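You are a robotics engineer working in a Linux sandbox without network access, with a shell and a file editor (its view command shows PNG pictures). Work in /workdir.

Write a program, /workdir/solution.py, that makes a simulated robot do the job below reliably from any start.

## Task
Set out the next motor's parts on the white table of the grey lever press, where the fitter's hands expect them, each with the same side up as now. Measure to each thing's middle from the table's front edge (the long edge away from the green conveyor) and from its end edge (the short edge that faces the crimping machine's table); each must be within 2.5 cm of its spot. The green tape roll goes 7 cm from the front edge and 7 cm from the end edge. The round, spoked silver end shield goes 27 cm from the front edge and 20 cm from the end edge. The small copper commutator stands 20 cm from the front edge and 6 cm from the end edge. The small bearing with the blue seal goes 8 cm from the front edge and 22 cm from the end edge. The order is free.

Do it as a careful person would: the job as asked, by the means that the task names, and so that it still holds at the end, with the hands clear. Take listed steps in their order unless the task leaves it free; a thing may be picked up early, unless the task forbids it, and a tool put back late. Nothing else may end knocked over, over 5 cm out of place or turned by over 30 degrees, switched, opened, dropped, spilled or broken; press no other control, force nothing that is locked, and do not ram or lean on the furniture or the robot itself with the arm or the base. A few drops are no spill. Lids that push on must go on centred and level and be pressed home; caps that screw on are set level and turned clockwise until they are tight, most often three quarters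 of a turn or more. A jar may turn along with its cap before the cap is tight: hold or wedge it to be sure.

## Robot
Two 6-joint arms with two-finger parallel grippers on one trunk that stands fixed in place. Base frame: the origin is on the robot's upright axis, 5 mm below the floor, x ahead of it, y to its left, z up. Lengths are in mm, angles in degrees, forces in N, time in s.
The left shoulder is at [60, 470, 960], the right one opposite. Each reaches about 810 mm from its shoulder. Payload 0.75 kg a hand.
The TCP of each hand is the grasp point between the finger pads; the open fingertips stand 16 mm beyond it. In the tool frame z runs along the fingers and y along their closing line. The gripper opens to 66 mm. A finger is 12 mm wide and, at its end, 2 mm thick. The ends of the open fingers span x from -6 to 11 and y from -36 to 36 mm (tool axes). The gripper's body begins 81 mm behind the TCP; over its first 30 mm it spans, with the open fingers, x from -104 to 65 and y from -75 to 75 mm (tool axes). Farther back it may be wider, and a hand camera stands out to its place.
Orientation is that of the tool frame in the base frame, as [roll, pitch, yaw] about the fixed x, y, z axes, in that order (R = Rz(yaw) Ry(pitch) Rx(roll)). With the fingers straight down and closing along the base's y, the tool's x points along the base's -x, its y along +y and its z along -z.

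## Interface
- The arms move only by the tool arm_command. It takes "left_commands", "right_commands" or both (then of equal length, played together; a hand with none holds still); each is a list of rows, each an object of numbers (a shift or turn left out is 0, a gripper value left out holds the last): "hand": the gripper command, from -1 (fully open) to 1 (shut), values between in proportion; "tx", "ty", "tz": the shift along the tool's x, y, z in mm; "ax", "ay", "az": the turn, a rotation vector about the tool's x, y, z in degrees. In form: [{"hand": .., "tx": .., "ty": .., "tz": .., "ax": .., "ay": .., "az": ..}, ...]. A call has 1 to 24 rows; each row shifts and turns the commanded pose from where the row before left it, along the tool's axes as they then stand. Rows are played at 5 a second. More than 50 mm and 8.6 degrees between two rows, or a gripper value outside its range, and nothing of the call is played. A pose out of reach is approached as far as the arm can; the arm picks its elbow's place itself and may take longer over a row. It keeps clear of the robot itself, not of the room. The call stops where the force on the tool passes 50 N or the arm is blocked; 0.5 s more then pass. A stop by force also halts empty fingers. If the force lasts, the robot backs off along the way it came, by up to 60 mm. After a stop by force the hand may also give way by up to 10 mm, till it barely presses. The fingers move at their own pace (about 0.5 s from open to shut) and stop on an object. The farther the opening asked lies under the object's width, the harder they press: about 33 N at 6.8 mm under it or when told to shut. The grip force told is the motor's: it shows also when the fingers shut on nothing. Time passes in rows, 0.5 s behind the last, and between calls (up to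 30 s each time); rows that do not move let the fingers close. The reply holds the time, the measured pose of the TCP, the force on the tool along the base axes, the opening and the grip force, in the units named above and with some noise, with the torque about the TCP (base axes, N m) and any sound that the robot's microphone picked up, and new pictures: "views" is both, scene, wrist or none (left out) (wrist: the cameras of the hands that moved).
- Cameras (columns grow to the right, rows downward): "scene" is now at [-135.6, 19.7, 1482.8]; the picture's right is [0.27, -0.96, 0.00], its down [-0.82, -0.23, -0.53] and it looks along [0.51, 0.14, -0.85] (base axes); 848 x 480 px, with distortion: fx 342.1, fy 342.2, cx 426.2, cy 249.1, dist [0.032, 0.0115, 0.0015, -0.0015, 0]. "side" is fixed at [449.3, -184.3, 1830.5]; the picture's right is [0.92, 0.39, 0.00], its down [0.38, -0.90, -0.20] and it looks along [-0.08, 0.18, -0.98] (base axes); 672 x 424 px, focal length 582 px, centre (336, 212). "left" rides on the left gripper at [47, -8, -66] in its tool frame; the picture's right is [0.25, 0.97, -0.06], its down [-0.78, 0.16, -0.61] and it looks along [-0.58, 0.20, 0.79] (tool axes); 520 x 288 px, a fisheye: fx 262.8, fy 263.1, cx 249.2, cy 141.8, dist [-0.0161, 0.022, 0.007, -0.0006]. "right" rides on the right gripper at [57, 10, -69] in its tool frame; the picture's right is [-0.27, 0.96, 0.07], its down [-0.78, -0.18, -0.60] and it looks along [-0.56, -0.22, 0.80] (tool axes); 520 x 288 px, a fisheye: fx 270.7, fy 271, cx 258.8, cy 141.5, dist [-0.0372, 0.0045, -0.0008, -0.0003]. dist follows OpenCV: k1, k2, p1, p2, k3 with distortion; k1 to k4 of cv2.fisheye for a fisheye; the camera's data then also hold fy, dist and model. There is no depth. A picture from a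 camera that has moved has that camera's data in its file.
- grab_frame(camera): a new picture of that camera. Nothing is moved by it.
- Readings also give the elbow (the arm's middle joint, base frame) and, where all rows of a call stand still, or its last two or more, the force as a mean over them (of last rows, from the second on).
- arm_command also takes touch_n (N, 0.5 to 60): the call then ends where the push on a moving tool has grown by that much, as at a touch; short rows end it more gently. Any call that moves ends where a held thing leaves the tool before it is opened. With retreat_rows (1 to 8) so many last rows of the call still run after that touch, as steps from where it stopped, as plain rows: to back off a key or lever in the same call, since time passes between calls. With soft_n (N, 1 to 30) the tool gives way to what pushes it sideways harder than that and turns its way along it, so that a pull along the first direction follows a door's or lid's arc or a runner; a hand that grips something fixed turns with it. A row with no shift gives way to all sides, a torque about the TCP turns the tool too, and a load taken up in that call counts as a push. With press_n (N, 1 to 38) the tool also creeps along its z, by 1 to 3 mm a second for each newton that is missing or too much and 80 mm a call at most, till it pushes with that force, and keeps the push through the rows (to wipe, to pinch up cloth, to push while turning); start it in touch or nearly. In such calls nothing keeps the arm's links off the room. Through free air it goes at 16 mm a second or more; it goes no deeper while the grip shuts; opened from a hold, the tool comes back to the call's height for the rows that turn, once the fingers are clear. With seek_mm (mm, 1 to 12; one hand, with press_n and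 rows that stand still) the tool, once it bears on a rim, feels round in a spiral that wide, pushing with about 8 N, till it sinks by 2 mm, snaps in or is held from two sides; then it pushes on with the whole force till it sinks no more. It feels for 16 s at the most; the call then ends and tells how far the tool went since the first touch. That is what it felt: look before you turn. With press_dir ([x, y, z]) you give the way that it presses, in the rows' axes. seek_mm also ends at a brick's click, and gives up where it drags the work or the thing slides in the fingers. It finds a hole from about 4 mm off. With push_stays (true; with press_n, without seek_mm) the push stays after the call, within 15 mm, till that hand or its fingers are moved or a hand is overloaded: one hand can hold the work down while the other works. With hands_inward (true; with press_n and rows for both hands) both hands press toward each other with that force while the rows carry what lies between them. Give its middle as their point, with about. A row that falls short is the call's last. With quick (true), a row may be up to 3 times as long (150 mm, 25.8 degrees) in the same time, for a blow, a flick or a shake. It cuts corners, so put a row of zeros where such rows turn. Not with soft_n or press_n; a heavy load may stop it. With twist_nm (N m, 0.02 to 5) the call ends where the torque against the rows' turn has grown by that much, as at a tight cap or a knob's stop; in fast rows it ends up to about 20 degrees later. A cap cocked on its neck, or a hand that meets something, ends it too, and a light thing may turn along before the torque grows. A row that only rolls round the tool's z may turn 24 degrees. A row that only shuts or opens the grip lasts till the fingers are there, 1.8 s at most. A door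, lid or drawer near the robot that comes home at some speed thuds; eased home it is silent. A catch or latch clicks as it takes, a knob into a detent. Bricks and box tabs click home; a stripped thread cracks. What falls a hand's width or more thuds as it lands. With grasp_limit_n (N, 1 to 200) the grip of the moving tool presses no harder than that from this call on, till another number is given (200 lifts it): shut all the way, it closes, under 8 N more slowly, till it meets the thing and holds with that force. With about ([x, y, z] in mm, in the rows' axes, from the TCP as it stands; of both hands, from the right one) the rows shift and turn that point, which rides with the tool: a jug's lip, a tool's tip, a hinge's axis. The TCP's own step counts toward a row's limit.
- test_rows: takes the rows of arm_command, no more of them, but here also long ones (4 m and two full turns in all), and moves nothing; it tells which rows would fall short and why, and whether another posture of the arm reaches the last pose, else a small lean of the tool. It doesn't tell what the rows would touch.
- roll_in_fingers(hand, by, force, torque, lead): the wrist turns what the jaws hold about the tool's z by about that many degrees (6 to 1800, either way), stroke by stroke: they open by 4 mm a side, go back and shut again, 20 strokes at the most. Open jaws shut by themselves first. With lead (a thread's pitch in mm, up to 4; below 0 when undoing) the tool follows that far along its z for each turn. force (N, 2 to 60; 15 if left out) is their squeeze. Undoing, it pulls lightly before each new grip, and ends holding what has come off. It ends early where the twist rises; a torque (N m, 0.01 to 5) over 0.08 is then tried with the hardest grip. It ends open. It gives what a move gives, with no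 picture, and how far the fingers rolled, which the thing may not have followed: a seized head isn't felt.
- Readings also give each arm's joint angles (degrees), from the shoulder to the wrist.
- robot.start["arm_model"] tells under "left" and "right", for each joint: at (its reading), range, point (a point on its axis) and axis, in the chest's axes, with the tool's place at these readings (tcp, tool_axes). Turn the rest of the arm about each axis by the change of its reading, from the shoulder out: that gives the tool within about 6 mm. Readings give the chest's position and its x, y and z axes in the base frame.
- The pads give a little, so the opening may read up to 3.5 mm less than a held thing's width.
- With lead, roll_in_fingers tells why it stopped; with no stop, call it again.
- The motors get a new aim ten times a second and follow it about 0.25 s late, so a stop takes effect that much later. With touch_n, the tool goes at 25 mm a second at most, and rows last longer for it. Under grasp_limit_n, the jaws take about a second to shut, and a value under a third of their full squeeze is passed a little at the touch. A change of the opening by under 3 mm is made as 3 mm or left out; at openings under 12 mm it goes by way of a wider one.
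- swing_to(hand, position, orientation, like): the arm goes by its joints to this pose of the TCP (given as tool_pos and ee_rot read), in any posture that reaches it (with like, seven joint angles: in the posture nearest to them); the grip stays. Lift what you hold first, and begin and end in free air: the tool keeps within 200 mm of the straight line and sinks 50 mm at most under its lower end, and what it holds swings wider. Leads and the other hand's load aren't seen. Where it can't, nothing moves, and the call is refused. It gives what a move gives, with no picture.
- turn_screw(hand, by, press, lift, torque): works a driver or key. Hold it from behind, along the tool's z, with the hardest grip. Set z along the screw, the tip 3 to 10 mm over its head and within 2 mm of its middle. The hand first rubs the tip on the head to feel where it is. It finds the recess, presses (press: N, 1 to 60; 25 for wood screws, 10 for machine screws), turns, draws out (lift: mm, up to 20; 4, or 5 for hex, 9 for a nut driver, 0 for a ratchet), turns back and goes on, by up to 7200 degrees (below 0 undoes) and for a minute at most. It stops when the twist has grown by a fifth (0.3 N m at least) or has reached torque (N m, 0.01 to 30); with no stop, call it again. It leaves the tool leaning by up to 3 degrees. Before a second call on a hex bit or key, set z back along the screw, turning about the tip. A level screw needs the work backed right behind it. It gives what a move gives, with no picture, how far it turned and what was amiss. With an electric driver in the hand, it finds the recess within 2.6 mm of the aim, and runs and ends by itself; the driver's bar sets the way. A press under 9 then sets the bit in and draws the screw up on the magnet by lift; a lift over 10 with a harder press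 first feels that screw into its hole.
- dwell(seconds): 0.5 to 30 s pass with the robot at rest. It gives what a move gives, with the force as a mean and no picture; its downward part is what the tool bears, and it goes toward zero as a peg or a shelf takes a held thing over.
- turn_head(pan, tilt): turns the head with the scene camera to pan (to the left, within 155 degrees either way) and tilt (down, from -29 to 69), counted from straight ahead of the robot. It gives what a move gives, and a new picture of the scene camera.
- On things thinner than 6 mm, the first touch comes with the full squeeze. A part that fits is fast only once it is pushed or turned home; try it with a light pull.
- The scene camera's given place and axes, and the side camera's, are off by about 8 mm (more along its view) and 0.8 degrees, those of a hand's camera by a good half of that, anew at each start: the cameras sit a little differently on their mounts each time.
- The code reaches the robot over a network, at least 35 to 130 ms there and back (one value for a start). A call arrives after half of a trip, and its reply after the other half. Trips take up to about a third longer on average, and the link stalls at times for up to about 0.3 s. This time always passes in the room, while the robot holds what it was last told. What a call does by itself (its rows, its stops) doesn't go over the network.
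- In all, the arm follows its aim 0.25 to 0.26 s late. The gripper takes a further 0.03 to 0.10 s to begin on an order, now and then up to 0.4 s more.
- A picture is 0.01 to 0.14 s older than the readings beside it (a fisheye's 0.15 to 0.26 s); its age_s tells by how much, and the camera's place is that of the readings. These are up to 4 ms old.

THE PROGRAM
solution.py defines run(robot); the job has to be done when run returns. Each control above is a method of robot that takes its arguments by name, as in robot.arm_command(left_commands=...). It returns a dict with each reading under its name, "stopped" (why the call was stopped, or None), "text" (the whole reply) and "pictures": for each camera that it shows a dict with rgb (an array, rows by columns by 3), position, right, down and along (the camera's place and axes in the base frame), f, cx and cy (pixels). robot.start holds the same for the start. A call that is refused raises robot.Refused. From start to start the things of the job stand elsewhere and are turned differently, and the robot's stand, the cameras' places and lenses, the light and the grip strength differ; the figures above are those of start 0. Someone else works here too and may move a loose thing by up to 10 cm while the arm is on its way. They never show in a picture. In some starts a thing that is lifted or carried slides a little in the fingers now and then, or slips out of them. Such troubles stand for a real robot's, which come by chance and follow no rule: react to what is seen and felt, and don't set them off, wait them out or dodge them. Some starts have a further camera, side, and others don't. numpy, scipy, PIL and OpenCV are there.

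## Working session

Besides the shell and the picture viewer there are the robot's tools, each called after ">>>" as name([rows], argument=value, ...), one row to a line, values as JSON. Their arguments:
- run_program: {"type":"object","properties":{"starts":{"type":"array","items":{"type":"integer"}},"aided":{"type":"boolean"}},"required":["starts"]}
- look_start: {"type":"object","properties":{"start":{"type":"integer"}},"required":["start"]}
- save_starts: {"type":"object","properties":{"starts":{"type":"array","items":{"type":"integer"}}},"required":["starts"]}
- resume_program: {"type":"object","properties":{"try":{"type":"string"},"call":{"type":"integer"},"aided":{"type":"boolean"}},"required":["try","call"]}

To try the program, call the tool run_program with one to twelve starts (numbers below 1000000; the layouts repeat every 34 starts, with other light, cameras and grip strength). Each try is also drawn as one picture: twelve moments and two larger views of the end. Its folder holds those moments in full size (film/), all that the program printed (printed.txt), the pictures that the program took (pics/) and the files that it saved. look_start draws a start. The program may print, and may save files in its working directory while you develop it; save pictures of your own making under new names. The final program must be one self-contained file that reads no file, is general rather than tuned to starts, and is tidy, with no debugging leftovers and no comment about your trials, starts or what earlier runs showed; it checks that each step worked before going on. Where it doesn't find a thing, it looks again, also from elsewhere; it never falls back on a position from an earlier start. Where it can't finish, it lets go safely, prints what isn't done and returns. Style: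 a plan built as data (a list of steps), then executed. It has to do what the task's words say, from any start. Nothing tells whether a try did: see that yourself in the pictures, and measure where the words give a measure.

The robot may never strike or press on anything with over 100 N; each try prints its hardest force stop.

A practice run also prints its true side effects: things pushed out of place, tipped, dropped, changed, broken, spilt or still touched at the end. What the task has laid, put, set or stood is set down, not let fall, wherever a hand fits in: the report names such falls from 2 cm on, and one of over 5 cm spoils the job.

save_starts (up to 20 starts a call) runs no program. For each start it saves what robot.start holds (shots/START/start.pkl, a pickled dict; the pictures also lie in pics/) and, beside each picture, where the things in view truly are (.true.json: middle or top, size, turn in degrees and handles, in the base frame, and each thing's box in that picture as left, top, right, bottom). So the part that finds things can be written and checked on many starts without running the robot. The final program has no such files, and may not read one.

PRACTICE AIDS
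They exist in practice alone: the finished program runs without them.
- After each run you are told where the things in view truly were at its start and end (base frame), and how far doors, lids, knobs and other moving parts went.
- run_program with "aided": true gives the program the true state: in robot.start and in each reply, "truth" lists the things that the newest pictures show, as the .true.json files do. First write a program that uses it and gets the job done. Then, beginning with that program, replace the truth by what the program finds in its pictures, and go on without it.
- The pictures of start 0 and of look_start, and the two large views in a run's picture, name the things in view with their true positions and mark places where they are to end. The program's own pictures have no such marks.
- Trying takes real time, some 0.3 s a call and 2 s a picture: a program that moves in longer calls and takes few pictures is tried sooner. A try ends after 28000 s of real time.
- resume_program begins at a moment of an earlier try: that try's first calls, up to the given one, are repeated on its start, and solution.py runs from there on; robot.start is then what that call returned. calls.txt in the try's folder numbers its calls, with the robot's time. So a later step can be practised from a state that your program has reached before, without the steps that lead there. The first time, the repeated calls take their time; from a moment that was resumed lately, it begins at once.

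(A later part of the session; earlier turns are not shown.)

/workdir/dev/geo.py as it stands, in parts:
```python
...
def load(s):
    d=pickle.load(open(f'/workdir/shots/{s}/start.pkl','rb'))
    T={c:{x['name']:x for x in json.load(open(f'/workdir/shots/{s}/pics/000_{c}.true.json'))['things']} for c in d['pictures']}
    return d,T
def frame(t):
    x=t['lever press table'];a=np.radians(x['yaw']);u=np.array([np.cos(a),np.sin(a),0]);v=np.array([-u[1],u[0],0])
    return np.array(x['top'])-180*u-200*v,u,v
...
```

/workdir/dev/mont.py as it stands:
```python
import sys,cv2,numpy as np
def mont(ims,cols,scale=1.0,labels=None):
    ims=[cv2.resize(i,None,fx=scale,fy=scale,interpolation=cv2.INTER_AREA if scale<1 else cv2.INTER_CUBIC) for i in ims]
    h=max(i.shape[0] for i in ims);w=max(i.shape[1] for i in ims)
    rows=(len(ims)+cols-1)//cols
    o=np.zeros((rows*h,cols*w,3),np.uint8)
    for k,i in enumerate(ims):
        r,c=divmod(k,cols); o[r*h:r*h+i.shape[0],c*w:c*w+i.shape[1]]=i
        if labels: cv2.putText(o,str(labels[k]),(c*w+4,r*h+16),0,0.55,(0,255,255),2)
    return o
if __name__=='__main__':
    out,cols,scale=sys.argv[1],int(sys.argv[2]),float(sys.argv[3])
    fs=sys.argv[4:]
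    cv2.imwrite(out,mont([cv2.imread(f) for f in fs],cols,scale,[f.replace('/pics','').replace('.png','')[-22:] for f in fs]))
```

View /workdir/dev/m1.png

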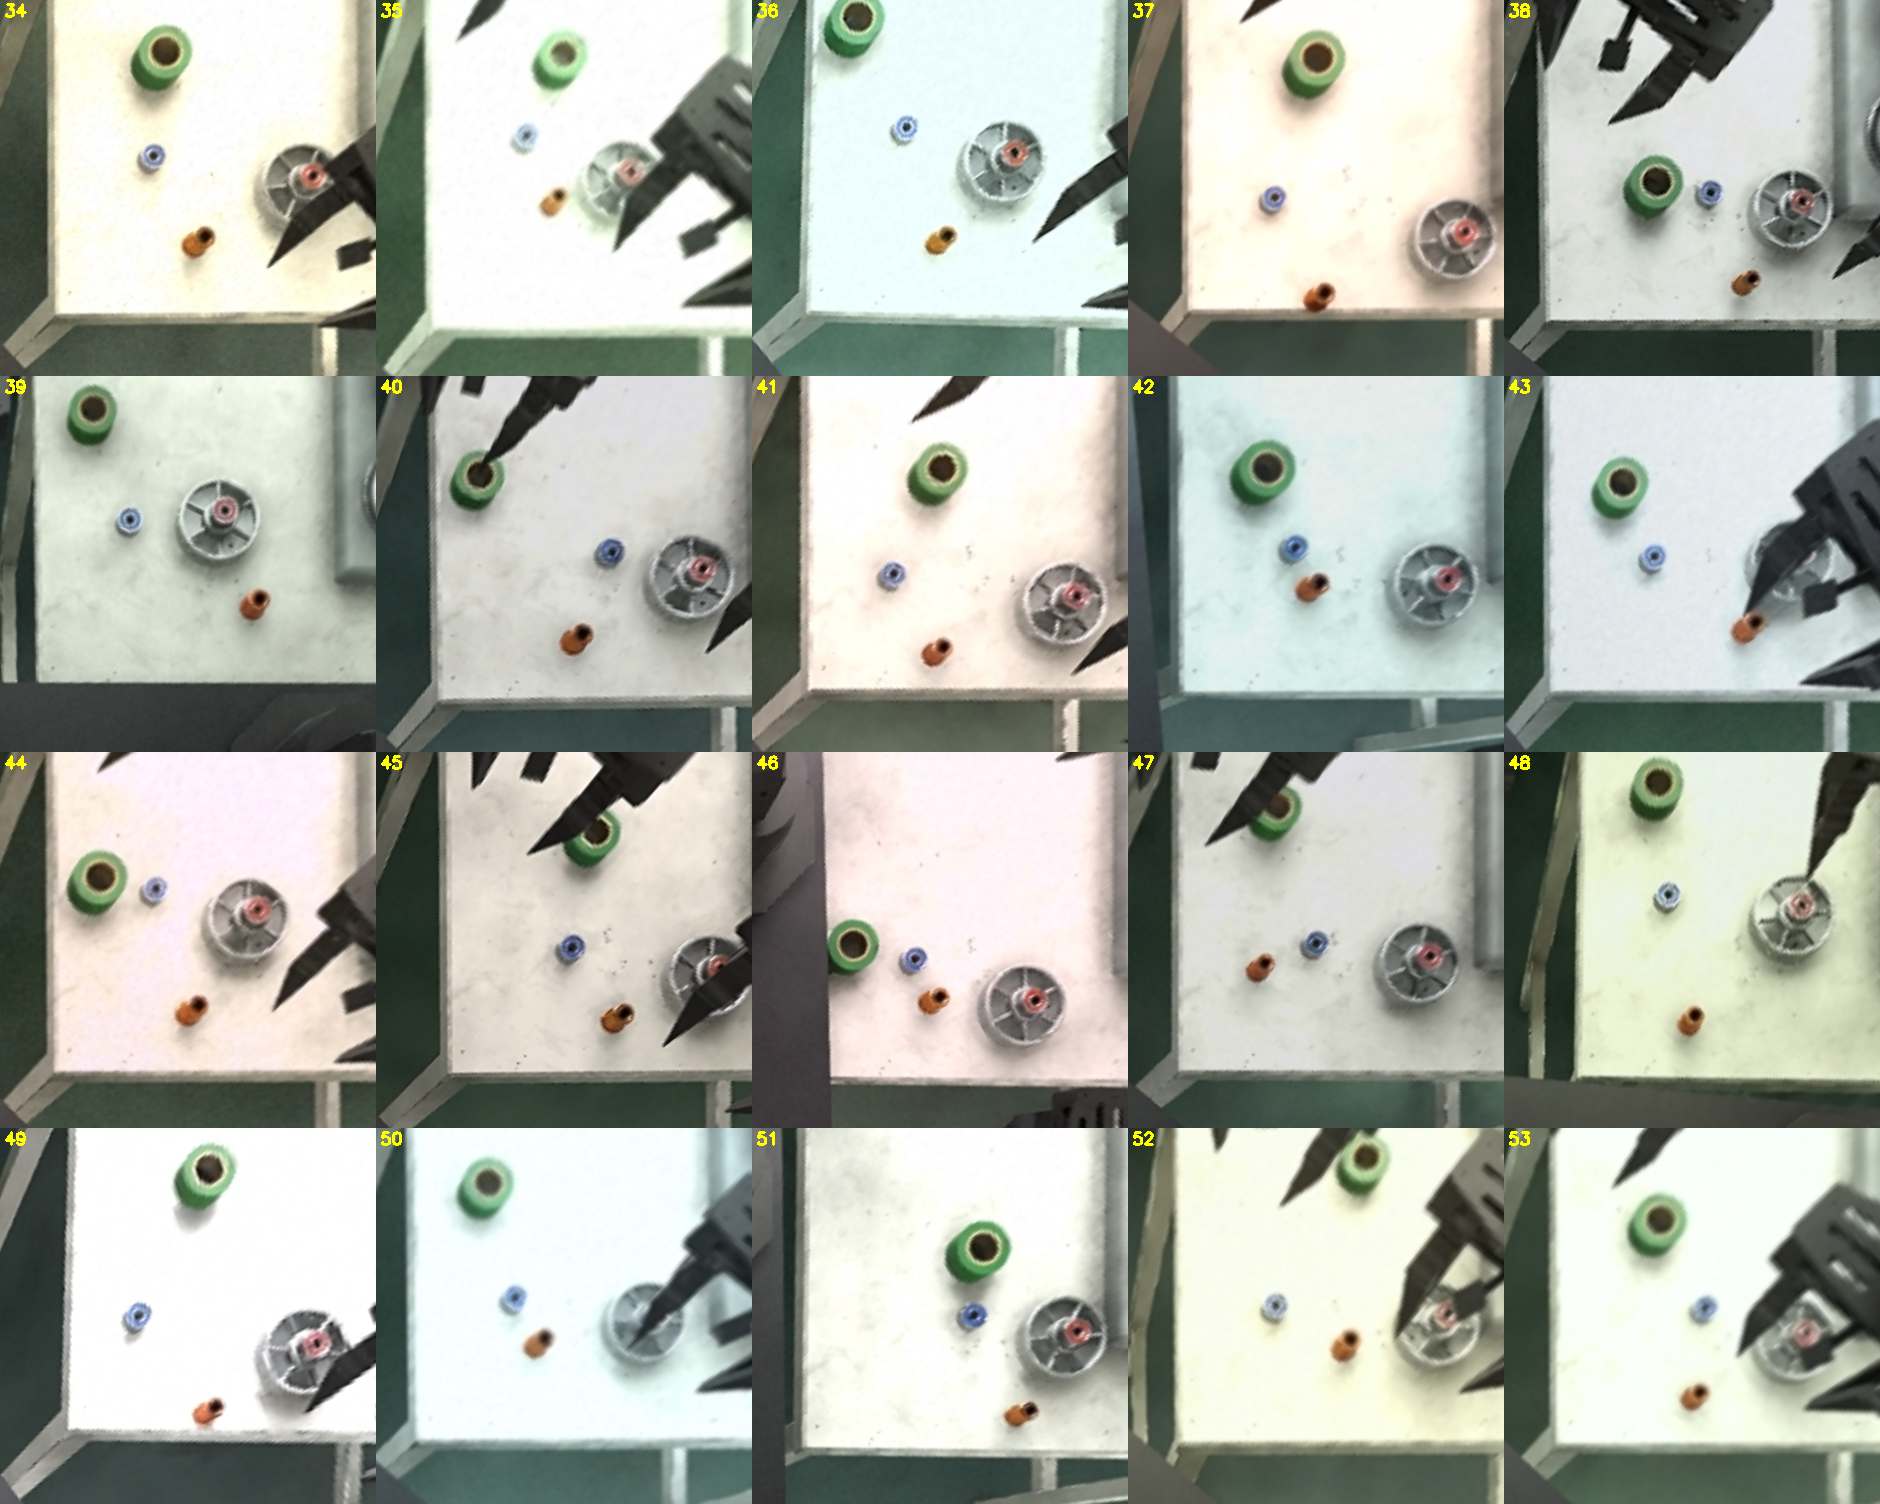

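```bash
cd /workdir && mkdir -p src && cat > src/a_base.py <<'E'
"""Sets out the next motor's parts on the lever press table.

Lengths are in mm and angles in degrees. Table coordinates (u, v, h) count from the
end edge, from the front edge and up from the top.
"""
import copy
from dataclasses import dataclass

import cv2
import numpy as np
from scipy.ndimage import gaussian_filter1d
from scipy.optimize import least_squares
from scipy.special import expit

UP = np.array([0.0, 0.0, 1.0])


@dataclass(frozen=True)
class Part:
    """Nominal shape of a part. From above, each is a coloured ring round a hole."""
    name: str
    colour: str
    radius: float
    height: float
    hole: float         # inner radius of the coloured ring
    outline: tuple      # (depth under the top, radius) of what is coloured
    size_spread: float  # how much the size differs between specimens
    grip_width: float
    grip_offset: float  # from the part's axis to the middle of the grip
    grip_height: float  # of the fingertips over the table
    opening: float      # of the fingers on their way down


TAPE = Part("tape roll", "green", 31, 19, 18.5, ((0, 31), (6, 31), (12, 31), (19, 31)),
            0.06, 15, 23.5, 6, 36)
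COMMUTATOR = Part("commutator", "copper", 14, 21, 7.7,
                  ((1, 12), (5, 12), (9, 12), (13, 12), (18, 14), (21, 14)),
                  0.06, 24, 0, 6, 48)
SHIELD = Part("end shield", "red", 50.5, 29.5, 8.5, ((0, 13),), 0.015, 40, 0, 13, 58)
BEARING = Part("blue-sealed bearing", "blue", 16, 10, 8.5, ((0, 13),), 0.015, 32, 0, 1, 54)
PARTS = (TAPE, COMMUTATOR, SHIELD, BEARING)

TABLE_SIZE = np.array([900.0, 600.0])
TABLE_THICKNESS = 24.0


# ---------------------------------------------------------------- geometry

def turn(vector):
    """Rotation matrix of a rotation vector."""
    return cv2.Rodrigues(np.radians(np.asarray(vector, float)))[0]


def turn_vector(matrix):
    return np.degrees(cv2.Rodrigues(np.ascontiguousarray(matrix))[0].ravel())


def squared_up(matrix):
    """The rotation nearest to a matrix of rounded figures."""
    left, _, right = np.linalg.svd(matrix)
    return left @ right


def length(vectors):
    return np.linalg.norm(vectors, axis=-1)


def plane_grid(us, vs, height):
    u, v = np.meshgrid(us, vs)
    return np.stack([u, v, np.full(u.shape, float(height))], axis=-1)


class Pose:
    """A frame: its origin and its axes (as columns) in an outer frame."""

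    def __init__(self, origin, axes):
        self.origin, self.axes = np.asarray(origin, float), axes

    @staticmethod
    def small(six):
        return Pose(six[:3], turn(six[3:]))

    def out(self, points):
        return np.asarray(points) @ self.axes.T + self.origin

    def into(self, points):
        return (np.asarray(points) - self.origin) @ self.axes

    def inverse(self):
        return Pose(-self.origin @ self.axes, self.axes.T)

    def __matmul__(self, inner):
        return Pose(self.out(inner.origin), self.axes @ inner.axes)


E
cat > src/b_see.py <<'E'
# ---------------------------------------------------------------- pictures

class Picture:
    """A picture with its lens. `told` is the camera's pose as the robot gives it."""

    def __init__(self, data):
        self.rgb = np.asarray(data["rgb"], np.float32)
        axes = np.array([data["right"], data["down"], data["along"]], float).T
        self.told = Pose(data["position"], squared_up(axes))
        self.focal = np.array([data["f"], data.get("fy", data["f"])])
        self.centre = np.array([data["cx"], data["cy"]])
        self.fisheye = data.get("model") == "fisheye"
        self.dist = np.asarray(data.get("dist", np.zeros(5)), float)
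        self.free = np.ones(self.rgb.shape[:2], np.float32)

    def pixels(self, points):
        """Where points, given in the camera's frame, show."""
        x, y, z = np.moveaxis(points, -1, 0)
        if self.fisheye:
            radius = np.hypot(x, y) + 1e-9
            angle = np.minimum(np.arctan2(radius, z), 1.5)
            gain = angle * np.polyval(np.r_[self.dist[3::-1], 1], angle ** 2) / radius
            x, y = x * gain, y * gain
        else:
            k1, k2, p1, p2, k3 = self.dist
            x, y = (np.clip(a / np.maximum(z, 1), -3, 3) for a in (x, y))
            r2 = np.minimum(x * x + y * y, 4)
            gain = 1 + r2 * (k1 + r2 * (k2 + r2 * k3))
            x, y = (x * gain + 2 * p1 * x * y + p2 * (r2 + 2 * x * x),
                    y * gain + 2 * p2 * x * y + p1 * (r2 + 2 * y * y))
        return np.stack([x, y], axis=-1) * self.focal + self.centre

    def sample(self, image, points):
        """An image's values at a grid of points (camera frame), and which are in free view."""
        where = self.pixels(points).astype(np.float32)
        values = cv2.remap(image, where, None, cv2.INTER_LINEAR, borderMode=cv2.BORDER_REPLICATE)
        return values, cv2.remap(self.free, where, None, cv2.INTER_LINEAR) > 0.99

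    def hide(self, corners, margin):
        """Marks what a convex body (camera frame) covers as not in free view."""
        steps = np.linspace(0, 1, 8)[:, None, None, None]
        points = (corners[:, None] * steps + corners[None] * (1 - steps)).reshape(-1, 3)
        hull = cv2.convexHull(self.pixels(points).round().astype(np.int32))
        cv2.fillConvexPoly(self.free, hull, 0)
        cv2.polylines(self.free, [hull], True, 0, 2 * margin + 1)


def tints(picture, camera):
    """How green, blue, red and copper each pixel is, with the table top taken as white."""
    grid = plane_grid(np.arange(10, 360, 8), np.arange(10, 500, 8), 0)
    colours, free = picture.sample(picture.rgb, camera.into(grid))
    colours = colours[free & (colours.min(axis=-1) > 70) & (colours.max(axis=-1) < 250)]
    cast = np.ones(3)
    if len(colours) > 20:
        cast = np.median(colours / colours.mean(axis=1, keepdims=True), axis=0)
    rgb = (picture.rgb / cast).astype(np.float32)
    r, g, b = np.moveaxis(rgb / (rgb.max(axis=-1, keepdims=True) + 60), -1, 0)
    return {"green": g - np.maximum(r, b),
            "blue": np.minimum(b - (r + g) / 2, 2 * (b - np.maximum(r, g))),
            "red": r - np.maximum(g, b) - 1.5 * np.maximum(g - b, 0),
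            "copper": np.minimum(r - b, 3 * np.minimum(r - g, g - b))}


def ring_model(part, grid, eye, middle, scale, blur, bleed):
    """The part's coloured shape as it shows from `eye` on a grid in the plane of its top."""
    offset = grid[..., :2] - middle
    slope = (grid[..., :2] - eye[:2]) / (eye[2] - grid[..., 2:])
    outside = np.min([length(offset + slope * depth * scale) - radius * scale
                      for depth, radius in part.outline], axis=0)
    inside = part.hole * scale - length(offset)
    return expit((bleed - outside) / blur) * expit((bleed - inside) / blur)


@dataclass
class Sighting:
    point: np.ndarray  # the middle of the part's top in the camera's frame, at nominal size
    match: float       # correlation between the picture and the part's shape
    shown: float       # share of the part in free view
    strength: float


def fit_ring(part, picture, tint, camera, guess):
    """Fits the part's shape to the picture near a guess of its place."""
    eye = camera.origin
    top = np.r_[guess, part.height]
    pixel = length(top - eye) / picture.focal[0]
    depth, radius = part.outline[-1]
    foot = (guess - eye[:2]) / (eye[2] - part.height) * depth / 2
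    span = np.linspace(-1, 1, 56) * (1.25 * radius + length(foot) + 3 * pixel + 2)
    grid = plane_grid(guess[0] + foot[0] + span, guess[1] + foot[1] + span, part.height)
    values, free = picture.sample(tint, camera.into(grid))
    near = ring_model(part, grid, eye, guess, 1, pixel / 2, 0) > 0.5
    if (near & free).sum() < 0.3 * near.sum() or not near.any():
        return None
    strength = np.percentile(values[near & free], 60)
    if strength < 0.04:
        return None
    values = np.clip((values[free] / strength - 0.2) / 0.65, 0, 1)
    points = grid[free]

    def misfit(x):
        model = ring_model(part, points, eye, x[:2], x[2], x[3] * pixel, x[4] * pixel)
        return np.r_[model - values, x[4], 3 * (x[2] - 1)]

    fit = least_squares(misfit, [*guess, 1, 0.7, 0], x_scale=[1, 1, 0.05, 0.3, 0.3], max_nfev=25,
                        bounds=([*guess - 25, 0.6, 0.3, -2], [*guess + 25, 1.6, 2, 2]), ftol=1e-4)
    model = ring_model(part, grid, eye, fit.x[:2], fit.x[2], *fit.x[3:] * pixel)
    if min(model[free].std(), values.std()) < 1e-3:
        return None
    return Sighting(camera.into(np.r_[fit.x[:2], part.height]) / fit.x[2],
                    np.corrcoef(model[free], values)[0, 1], model[free].sum() / model.sum(), strength)


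def find_part(part, picture, tint, camera):
    """Searches the free end of the table for a part; None if the picture doesn't show it."""
    step = 2.0
    grid = plane_grid(np.arange(-60, 560, step), np.arange(-60, 620, step), part.height)
    values, free = picture.sample(cv2.GaussianBlur(tint, (0, 0), 0.7), camera.into(grid))
    values = np.where(free, np.maximum(values, 0), 0).astype(np.float32)
    radius = part.outline[0][1]
    span = np.arange(-int(radius), int(radius) + 1) * step
    distance = length(plane_grid(span, span, 0))
    ring = (distance > part.hole) & (distance <= radius)
    round_it = (distance > 1.4 * radius) & (distance < 2 * radius) | (distance < 0.7 * part.hole)
    score = cv2.filter2D(values, -1, ring / ring.sum() - 1.5 * round_it / round_it.sum())
    score[((grid[..., :2] < -25) | (grid[..., :2] > [520, 580])).any(axis=-1)] = 0
    found = []
    floor = max(0.02, 0.4 * score.max())
    for _ in range(3):
        peak = np.unravel_index(score.argmax(), score.shape)
        if score[peak] < floor:
            break
        sighting = fit_ring(part, picture, tint, camera, grid[peak][:2])
        if sighting and sighting.match > 0.7 and sighting.shown > 0.5:
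            if 0.72 < length(sighting.point) / length(grid[peak] - camera.origin) < 1.35:
                found.append(sighting)
        score[length(grid - grid[peak]) < 2 * radius] = 0
    return max(found, key=lambda s: s.match ** 3 * s.strength, default=None)


E
cat > dev/lib.py <<'E'
import sys,glob,pickle,json
sys.path.insert(0,'/workdir/dev')
from mont import mont
from geo import load,frame
exec(''.join(open(f).read() for f in sorted(glob.glob('/workdir/src/*.py'))))
np.set_printoptions(suppress=True,linewidth=200,precision=2)
NAMES={TAPE:'insulating tape',SHIELD:'shield with bearing',COMMUTATOR:'copper commutator',BEARING:'blue-sealed bearing'}
STARTS=list(range(20))+list(range(34,54))+list(range(68,88))
def truth(s):
    d,T=load(s);t={}
    for c in T:t.update(T[c])
    return d,t,tpose(t)
def tpose(t):
    C,u,v=frame(t);return Pose(C,np.c_[u,v,UP])
E
cat > dev/t1.py <<'E'
exec(open('/workdir/dev/lib.py').read())
import time
for cn in ['scene','side','right','left']:
  S={p:[] for p in PARTS};miss=[];t0=time.time()
  for s in STARTS:
    d,t,TP=truth(s)
    pic=Picture(d['pictures'][cn]);cam=TP.inverse()@pic.told
    ti=tints(pic,cam)
    for p in PARTS:
        f=find_part(p,pic,ti[p.colour],cam)
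        if NAMES[p] not in t: continue
        x=TP.into(t[NAMES[p]]['centre'])
        if f is None: miss.append(f'{s}{p.name[0]}');continue
        dr=cam.axes@f.point;k=(p.height-cam.origin[2])/dr[2];e=(cam.origin+dr*k-x)[:2]
        sc=t[NAMES[p]]['size'][0]/2/p.radius
        if length(e)>(30 if cn[0]=='s' else 60): print('BAD',cn,s,p.name,e,f.match,f.strength)
        else: S[p].append([k/sc,f.match,f.strength])
  print(cn,'miss',' '.join(miss) if cn[0]=='s' else len(miss),(time.time()-t0)/60)
  for p in PARTS: a=np.array(S[p]);print('  ',p.name,len(a),'med',np.median(a,0),'sd',a.std(0),'min',a.min(0))
E
python3 dev/t1.py
```

```text
BAD scene 6 end shield [-135.06  -86.38] 0.8673959688198657 0.13235071
BAD scene 38 end shield [-31.46 -10.68] 0.9897017420544382 0.17996806
BAD scene 43 end shield [-76.51 -87.3 ] 0.8784245858995072 0.068615064
BAD scene 48 tape roll [ 27.64 -11.77] 0.9891286568163621 0.122730255
BAD scene 49 tape roll [32.5  36.58] 0.9825548005503162 0.16728169
BAD scene 49 blue-sealed bearing [23.02 25.12] 0.9699238463765487 0.2227372
BAD scene 68 tape roll [19.44 27.19] 0.982396319013544 0.16165285
BAD scene 68 end shield [23.91 25.99] 0.9692694807313704 0.22701117
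BAD scene 81 blue-sealed bearing [-83.99 284.74] 0.760418214588415 0.11310983
BAD scene 83 tape roll [-16.53 -25.28] 0.9896725100045595 0.14629115
scene miss 0e 1c 4b 8e 9e 9b 11e 11b 13c 14c 15c 15e 18c 18e 19c 19e 19b 35c 35e 37e 38b 40e 41e 42b 43b 44e 45e 46e 47e 49c 49e 50c 50e 50b 52c 52e 53c 53e 53b 68b 69c 69b 70e 72c 72e 74e 74b 75e 76e 76b 77e 79c 79e 79b 81c 81e 83c 85c 85e 85b 86e 86b 0.19614654382069904
   tape roll 56 med [1.02 0.99 0.17] sd [0.02 0.03 0.04] min [0.96 0.83 0.09]
   commutator 43 med [0.81 0.99 0.24] sd [0.06 0.01 0.07] min [0.7  0.96 0.13]
   end shield 27 med [0.8  0.98 0.22] sd [0.06 0.01 0.04] min [0.74 0.95 0.15]
   blue-sealed bearing 42 med [0.86 0.99 0.21] sd [0.05 0.05 0.05] min [0.75 0.79 0.14]
side miss  0.16312419573465983
   tape roll 60 med [1.03 0.99 0.26] sd [0.01 0.03 0.03] min [1.02 0.76 0.16]
   commutator 60 med [0.9  0.97 0.34] sd [0.06 0.04 0.06] min [0.77 0.77 0.23]
   end shield 60 med [0.96 0.98 0.38] sd [0.01 0.01 0.05] min [0.92 0.91 0.23]
   blue-sealed bearing 60 med [0.96 0.99 0.38] sd [0.01 0.01 0.03] min [0.93 0.97 0.3 ]
BAD right 3 commutator [-39.12 309.69] 0.8377886319262464 0.13870989
BAD right 7 tape roll [ 79.28 322.97] 0.7367506862279201 0.21590093
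BAD right 36 commutator [-122.67  290.42] 0.8588622944968006 0.16778053
BAD right 41 tape roll [-175.98 -120.34] 0.7203856222928599 0.1038034
BAD right 43 tape roll [414.67 342.56] 0.7052596254405492 0.21880187
BAD right 44 blue-sealed bearing [85.1  11.18] 0.7413661635370157 0.05258573
BAD right 48 blue-sealed bearing [-90.76  -8.86] 0.7166507025578049 0.09721461
BAD right 50 tape roll [-113.2   33.9] 0.7927621313907102 0.059890423
BAD right 50 blue-sealed bearing [331.41 229.79] 0.7824518842941398 0.068614766
BAD right 52 blue-sealed bearing [ 43.18 394.89] 0.811038683384125 0.08616984
BAD right 69 tape roll [-187.23  108.9 ] 0.8717300833145031 0.08112067
BAD right 71 commutator [-32.11 314.93] 0.8719618444071208 0.19211638
BAD right 87 commutator [-43.44 224.85] 0.8123295676190859 0.1653227
right miss 108 0.1496277610460917
   tape roll 17 med [1.05 0.95 0.13] sd [0.06 0.06 0.04] min [0.93 0.81 0.05]
   commutator 34 med [0.89 0.98 0.38] sd [0.07 0.05 0.11] min [0.76 0.8  0.08]
   end shield 42 med [0.94 0.99 0.25] sd [0.05 0.05 0.06] min [0.79 0.72 0.08]
   blue-sealed bearing 26 med [0.95 0.99 0.22] sd [0.08 0.07 0.07] min [0.79 0.74 0.08]
BAD left 8 end shield [-164.38   -4.47] 0.8430037564132696 0.096185386
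BAD left 10 blue-sealed bearing [-118.56  287.85] 0.7459016358219845 0.05750145
BAD left 13 tape roll [-77.66  22.85] 0.9790698429815217 0.18583544
BAD left 14 tape roll [-136.51  141.17] 0.8827145712242817 0.33490118
BAD left 18 end shield [-140.03  -26.23] 0.7324634406343942 0.09223023
BAD left 19 end shield [-161.01  -52.13] 0.7394002325925318 0.06741547
BAD left 37 commutator [ -6.34 270.71] 0.8260190323078828 0.14632028
BAD left 40 end shield [-162.56  -55.24] 0.7122987444924305 0.11868031
BAD left 41 end shield [-160.21  -71.06] 0.813942569827745 0.117152706
BAD left 43 end shield [-74.91 -85.17] 0.7627064488842701 0.07391857
BAD left 70 commutator [-97.97 287.87] 0.8479913466251522 0.09220656
BAD left 71 blue-sealed bearing [-35.42 308.8 ] 0.8918671880917326 0.047028933
BAD left 72 tape roll [-129.27  405.51] 0.816594233063105 0.37657347
BAD left 74 commutator [-124.27  198.29] 0.7592165614739541 0.13740838
BAD left 75 end shield [-155.76  -73.71] 0.7284929053160905 0.06479341
BAD left 76 tape roll [371.19 336.19] 0.7768002159635943 0.2546587
BAD left 80 tape roll [-50.27 426.  ] 0.85487972082687 0.111322775
BAD left 87 end shield [-166.8   -39.38] 0.8137220367868018 0.116402954
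left miss 117 0.1520568569501241
   tape roll 38 med [1.02 0.99 0.24] sd [0.04 0.04 0.04] min [0.96 0.76 0.13]
   commutator 33 med [0.85 0.97 0.3 ] sd [0.05 0.02 0.06] min [0.76 0.87 0.2 ]
   end shield 9 med [0.96 0.96 0.34] sd [0.1  0.07 0.08] min [0.75 0.79 0.17]
   blue-sealed bearing 25 med [0.92 0.99 0.32] sd [0.04 0.1  0.05] min [0.81 0.7  0.22]
```

```bash
cd /workdir && python3 - <<'E'
s=open('src/b_see.py').read()
i=s.index('def tints(')
s=s[:i]+'''def tints(picture, camera):
    """How strongly each pixel has each of COLOURS, with the table top taken as white."""
    grid = plane_grid(np.arange(10, 360, 8), np.arange(10, 500, 8), 0)
    colours, free = picture.sample(picture.rgb, camera.into(grid))
    colours = colours[free & (colours.min(axis=-1) > 70) & (colours.max(axis=-1) < 252)]
    cast = np.ones(3)
    if len(colours) > 20:
        colours = colours[colours.sum(axis=1) >= np.median(colours.sum(axis=1))]
        cast = np.median(colours / colours.mean(axis=1, keepdims=True), axis=0)
    rgb = (picture.rgb / cast).astype(np.float32)
    r, g, b = np.moveaxis(rgb / (rgb.max(axis=-1, keepdims=True) + 150), -1, 0)
    return np.dstack([g - np.maximum(r, b),
                      np.minimum(b - (r + g) / 2, 2 * (b - np.maximum(r, g))),
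                      r - np.maximum(g, b) - 1.5 * np.maximum(g - b, 0),
                      np.minimum(r - b, 3 * np.minimum(r - g, g - b))])


def ring_shape(part, grid, eye, middle, scale):
    """The part's coloured top and side as they show from `eye`, on a grid level with its top."""
    step = grid[0, 1, 0] - grid[0, 0, 0]
    offset = grid[..., :2] - middle
    slope = (grid[..., :2] - eye[:2]) / (eye[2] - grid[..., 2:])
    discs = [expit((radius * scale - length(offset + slope * depth * scale)) * 3 / step)
             for depth, radius in part.outline]
    hole = expit((part.hole * scale - length(offset)) * 3 / step)
    return discs[0] - hole, np.max(discs, axis=0) - discs[0]


@dataclass
class Sighting:
    point: np.ndarray  # the middle of the part's top in the camera's frame, at nominal size
    match: float       # correlation between the picture and the part's shape
    shown: float       # share of the part's top in free view
    strength: float


def fit_ring(part, picture, tint, camera, guess):
    """Fits the part's shape to the picture near a guess of its place; None if it doesn't fit."""
    eye, colour = camera.origin, COLOURS.index(part.colour)
    pixel = length(np.r_[guess, part.height] - eye) / picture.focal[0]
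    depth, radius = part.outline[-1]
    foot = (eye[:2] - guess) / (eye[2] - part.height) * depth / 2
    span = np.linspace(-1, 1, 64) * (1.25 * radius + length(foot) + 3 * pixel + 2)
    grid = plane_grid(guess[0] + foot[0] + span, guess[1] + foot[1] + span, part.height)
    values, free = picture.sample(tint, camera.into(grid))
    if free.mean() < 0.25:
        return None
    values = np.maximum(values[free], 0)

    def render(x):
        blur = x[3] * pixel / (span[1] - span[0])
        faces = [cv2.GaussianBlur(f, (0, 0), blur) for f in ring_shape(part, grid, eye, x[:2], x[2])]
        basis = np.column_stack([faces[0][free], faces[1][free], np.ones(len(values))])
        shades = np.linalg.lstsq(basis, values, rcond=None)[0]
        return basis @ shades[:, colour], shades[0], faces[0][free].sum() / faces[0].sum()

    def misfit(x):
        return np.r_[(render(x)[0] - values[:, colour]) / (values[:, colour].std() + 1e-6), 20 * (x[2] - 1)]

    x = least_squares(misfit, [*guess, 1, 1.2], x_scale=[1, 1, 0.05, 0.5], max_nfev=20, ftol=1e-4,
                      bounds=([*guess - radius, 0.65, 0.5], [*guess + radius, 1.5, 2.5])).x
    model, shade, shown = render(x)
    match = model.std() / (values[:, colour].std() + 1e-6)
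    if match < 0.75 or shown < 0.55 or shade[colour] < max(0.05, shade.max()) or not 0.72 < x[2] < 1.35:
        return None
    return Sighting(camera.into(np.r_[x[:2], part.height]) / x[2], match, shown, shade[colour])


def find_part(part, picture, tint, camera, near=None, within=0):
    """Searches the free end of the table, or a circle on it, for a part."""
    step = 2.0
    grid = plane_grid(np.arange(-60, 560, step), np.arange(-60, 620, step), part.height)
    image = cv2.GaussianBlur(tint[..., COLOURS.index(part.colour)], (0, 0), 0.7)
    values, free = picture.sample(image, camera.into(grid))
    values = np.where(free, np.maximum(values, 0), 0).astype(np.float32)
    radius = part.outline[0][1]
    span = np.arange(-radius, radius + 1) * step
    distance = length(plane_grid(span, span, 0))
    ring = (distance > part.hole) & (distance <= radius)
    plain = (distance > 1.4 * radius) & (distance < 2 * radius) | (distance < 0.7 * part.hole)
    score = cv2.filter2D(values, -1, ring / ring.sum() - 1.5 * plain / plain.sum())
    score[((grid[..., :2] < -15) | (grid[..., :2] > [520, 570])).any(axis=-1)] = 0
    if near is not None:
        score[length(grid[..., :2] - near) > within] = 0
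    found = []
    least = max(0.012, 0.4 * score.max())
    while len(found) < 3 and score.max() > least:
        peak = grid[np.unravel_index(score.argmax(), score.shape)]
        found.append(fit_ring(part, picture, tint, camera, peak[:2]))
        score[length(grid - peak) < 2 * radius] = 0
    return max(filter(None, found), key=lambda s: s.match ** 4 * s.strength, default=None)


'''
open('src/b_see.py','w').write(s)
s=open('src/a_base.py').read()
s=s.replace('UP = np.array([0.0, 0.0, 1.0])\n','UP = np.array([0.0, 0.0, 1.0])\nCOLOURS = ("green", "blue", "red", "copper")\n')
open('src/a_base.py','w').write(s)
E
sed -i 's/ti\[p.colour\]/ti/; s/30 if cn/55 if cn/; s/else 60)/else 90)/' dev/t1.py; python3 dev/t1.py
```

```text
BAD scene 18 blue-sealed bearing [-126.11  389.16] 0.8289103322246723 0.23939877449927022
BAD scene 81 blue-sealed bearing [-83.13 284.72] 0.8060768875886436 0.2261536187058538
scene miss 6e 11e 18e 35e 36e 43e 45e 50e 74e 79e 0.3006475647290548
   tape roll 60 med [0.99 0.97 0.11] sd [0.03 0.02 0.02] min [0.86 0.85 0.06]
   commutator 60 med [0.92 0.97 0.72] sd [0.04 0.02 0.23] min [0.83 0.91 0.37]
   end shield 50 med [0.92 0.98 0.38] sd [0.04 0.04 0.07] min [0.79 0.81 0.23]
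   blue-sealed bearing 58 med [0.95 0.98 0.34] sd [0.03 0.03 0.09] min [0.87 0.87 0.17]
side miss  0.18452221155166626
   tape roll 60 med [1.04 0.95 0.16] sd [0.01 0.02 0.02] min [1.02 0.77 0.11]
   commutator 60 med [0.99 0.97 0.37] sd [0.05 0.03 0.12] min [0.89 0.79 0.15]
   end shield 60 med [0.97 0.99 0.35] sd [0.01 0.01 0.04] min [0.95 0.93 0.24]
   blue-sealed bearing 60 med [0.98 0.99 0.41] sd [0.01 0.   0.04] min [0.96 0.98 0.34]
BAD right 1 tape roll [116.48 223.97] 0.7968627419329871 0.1697083981936042
BAD right 13 tape roll [ 76.38 259.94] 0.8220720456705113 0.31902266289788694
BAD right 19 tape roll [270.5  280.36] 0.7989060322915735 0.23525609753374108
BAD right 35 tape roll [185.98 211.08] 0.8011806061730765 0.3624909684766223
BAD right 36 commutator [-121.18  268.04] 0.9048877477709674 0.3478656252434758
BAD right 37 commutator [-20.07 277.44] 0.9150525260653092 0.21368990203216875
BAD right 41 tape roll [292.87 342.8 ] 0.9019276444335634 0.35436573479344635
BAD right 43 tape roll [418.35 348.5 ] 0.8979940952613207 0.3065908505003606
BAD right 47 tape roll [ 86.76 264.94] 0.9088113311128527 0.36077907754785427
BAD right 48 blue-sealed bearing [313.37 299.09] 0.7892499563496097 0.19692220035970306
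BAD right 50 blue-sealed bearing [330.6  231.18] 0.8245544441328277 0.12075303979710188
BAD right 52 blue-sealed bearing [405.16 190.25] 0.8946964844828978 0.16380021885805252
BAD right 53 tape roll [313.53 261.37] 0.7961315959345814 0.2836322008135319
BAD right 69 tape roll [253.73 203.46] 0.7938783125256843 0.20614941549213275
BAD right 71 commutator [-27.4  305.05] 0.8376675162296325 0.28781665107302606
BAD right 81 commutator [ 26.12 180.47] 0.8998223239637173 0.27490681167963216
BAD right 87 tape roll [373.73 307.1 ] 0.8421623412958483 0.28523940852041363
right miss 105 0.2521169066429138
   tape roll 12 med [0.99 0.95 0.07] sd [0.06 0.04 0.02] min [0.9  0.81 0.05]
   commutator 40 med [0.93 0.98 0.46] sd [0.09 0.06 0.17] min [0.71 0.8  0.29]
   end shield 40 med [0.97 0.98 0.29] sd [0.04 0.02 0.06] min [0.89 0.88 0.13]
   blue-sealed bearing 26 med [0.97 0.98 0.24] sd [0.05 0.07 0.09] min [0.83 0.75 0.11]
BAD left 0 commutator [-133.84  446.54] 0.8590795501697471 0.11233050486693236
BAD left 4 tape roll [ 17.39 400.1 ] 0.7555756154671585 0.17631826656555233
BAD left 10 tape roll [105.54 337.97] 0.7657047361431001 0.1999498650753034
BAD left 11 commutator [-53.71 216.39] 0.7553632652998631 0.19132483389801902
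BAD left 14 tape roll [-132.51  130.29] 0.7738880836774795 0.24704443770181683
BAD left 38 tape roll [ 28.47 389.82] 0.7653687141312292 0.22715178912412126
BAD left 47 commutator [ 13.34 226.01] 0.9002567144456939 0.3910377271890043
BAD left 53 blue-sealed bearing [ 162.65 -114.86] 0.7965262344616968 0.09872851033484255
BAD left 69 commutator [ -5.29 148.74] 0.835841683384364 0.14155905234870864
BAD left 70 commutator [-101.89  281.92] 0.8353460252681404 0.21119249546943855
BAD left 73 tape roll [192.02 262.51] 0.8451762703045483 0.337040040523754
BAD left 75 tape roll [-118.21  327.07] 0.8088737107259766 0.3108285069569201
BAD left 76 tape roll [363.   329.74] 0.7639935071135042 0.20510276146101578
BAD left 79 blue-sealed bearing [307.58  65.1 ] 0.89202827796629 0.17471735043736059
left miss 124 0.28557754357655846
   tape roll 37 med [1.01 0.96 0.15] sd [0.05 0.02 0.03] min [0.83 0.89 0.09]
   commutator 33 med [0.88 0.91 0.86] sd [0.06 0.04 0.29] min [0.77 0.81 0.25]
   end shield 8 med [1.   0.97 0.36] sd [0.08 0.07 0.05] min [0.79 0.81 0.29]
   blue-sealed bearing 24 med [0.95 0.99 0.33] sd [0.04 0.09 0.05] min [0.83 0.75 0.27]
```

```bash
cd /workdir && cat > dev/t2.py <<'E'
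exec(open('/workdir/dev/lib.py').read())
import itertools
TB=[((370,140,0),(530,440,35)),((410,345,0),(490,440,350)),((400,175,215),(500,350,335)),((432,202,125),(468,238,440)),((15,510,0),(50,545,660)),((15,510,365),(885,545,400)),((15,130,625),(50,545,660)),((500,270,270),(526,350,630))]
TRUNK=((-250,-570,820),(160,570,880))
def draw(im,pic,cam,b,col):
    c=np.array(list(itertools.product(*zip(*b))),float)
    for i in range(8):
        for j in range(i):
            if (c[i]!=c[j]).sum()==1:
                P=cam.into(np.linspace(c[i],c[j],20))
                cv2.polylines(im,[pic.pixels(P).round().astype(np.int32)],False,col,1)
L=pickle.load(open('runs/003_start0/log.pkl','rb'))
ims=[]
for s,cn in [(0,'h'),(8,'scene'),(14,'scene'),(14,'side'),(13,'side'),(1,'side')]:
    d,t,TP=truth(s)
    pic=Picture(d['pictures'][cn] if cn!='h' else L[1][3]['pictures']['scene']);im=pic.rgb.astype(np.uint8)[...,::-1].copy()
    for b in TB: draw(im,pic,TP.inverse()@pic.told,b,(0,0,255))
    draw(im,pic,pic.told,TRUNK,(0,255,255));ims.append(im)
cv2.imwrite('dev/m1.png',mont(ims,2))
E
python3 dev/t2.py
```

```text
(no output)
```

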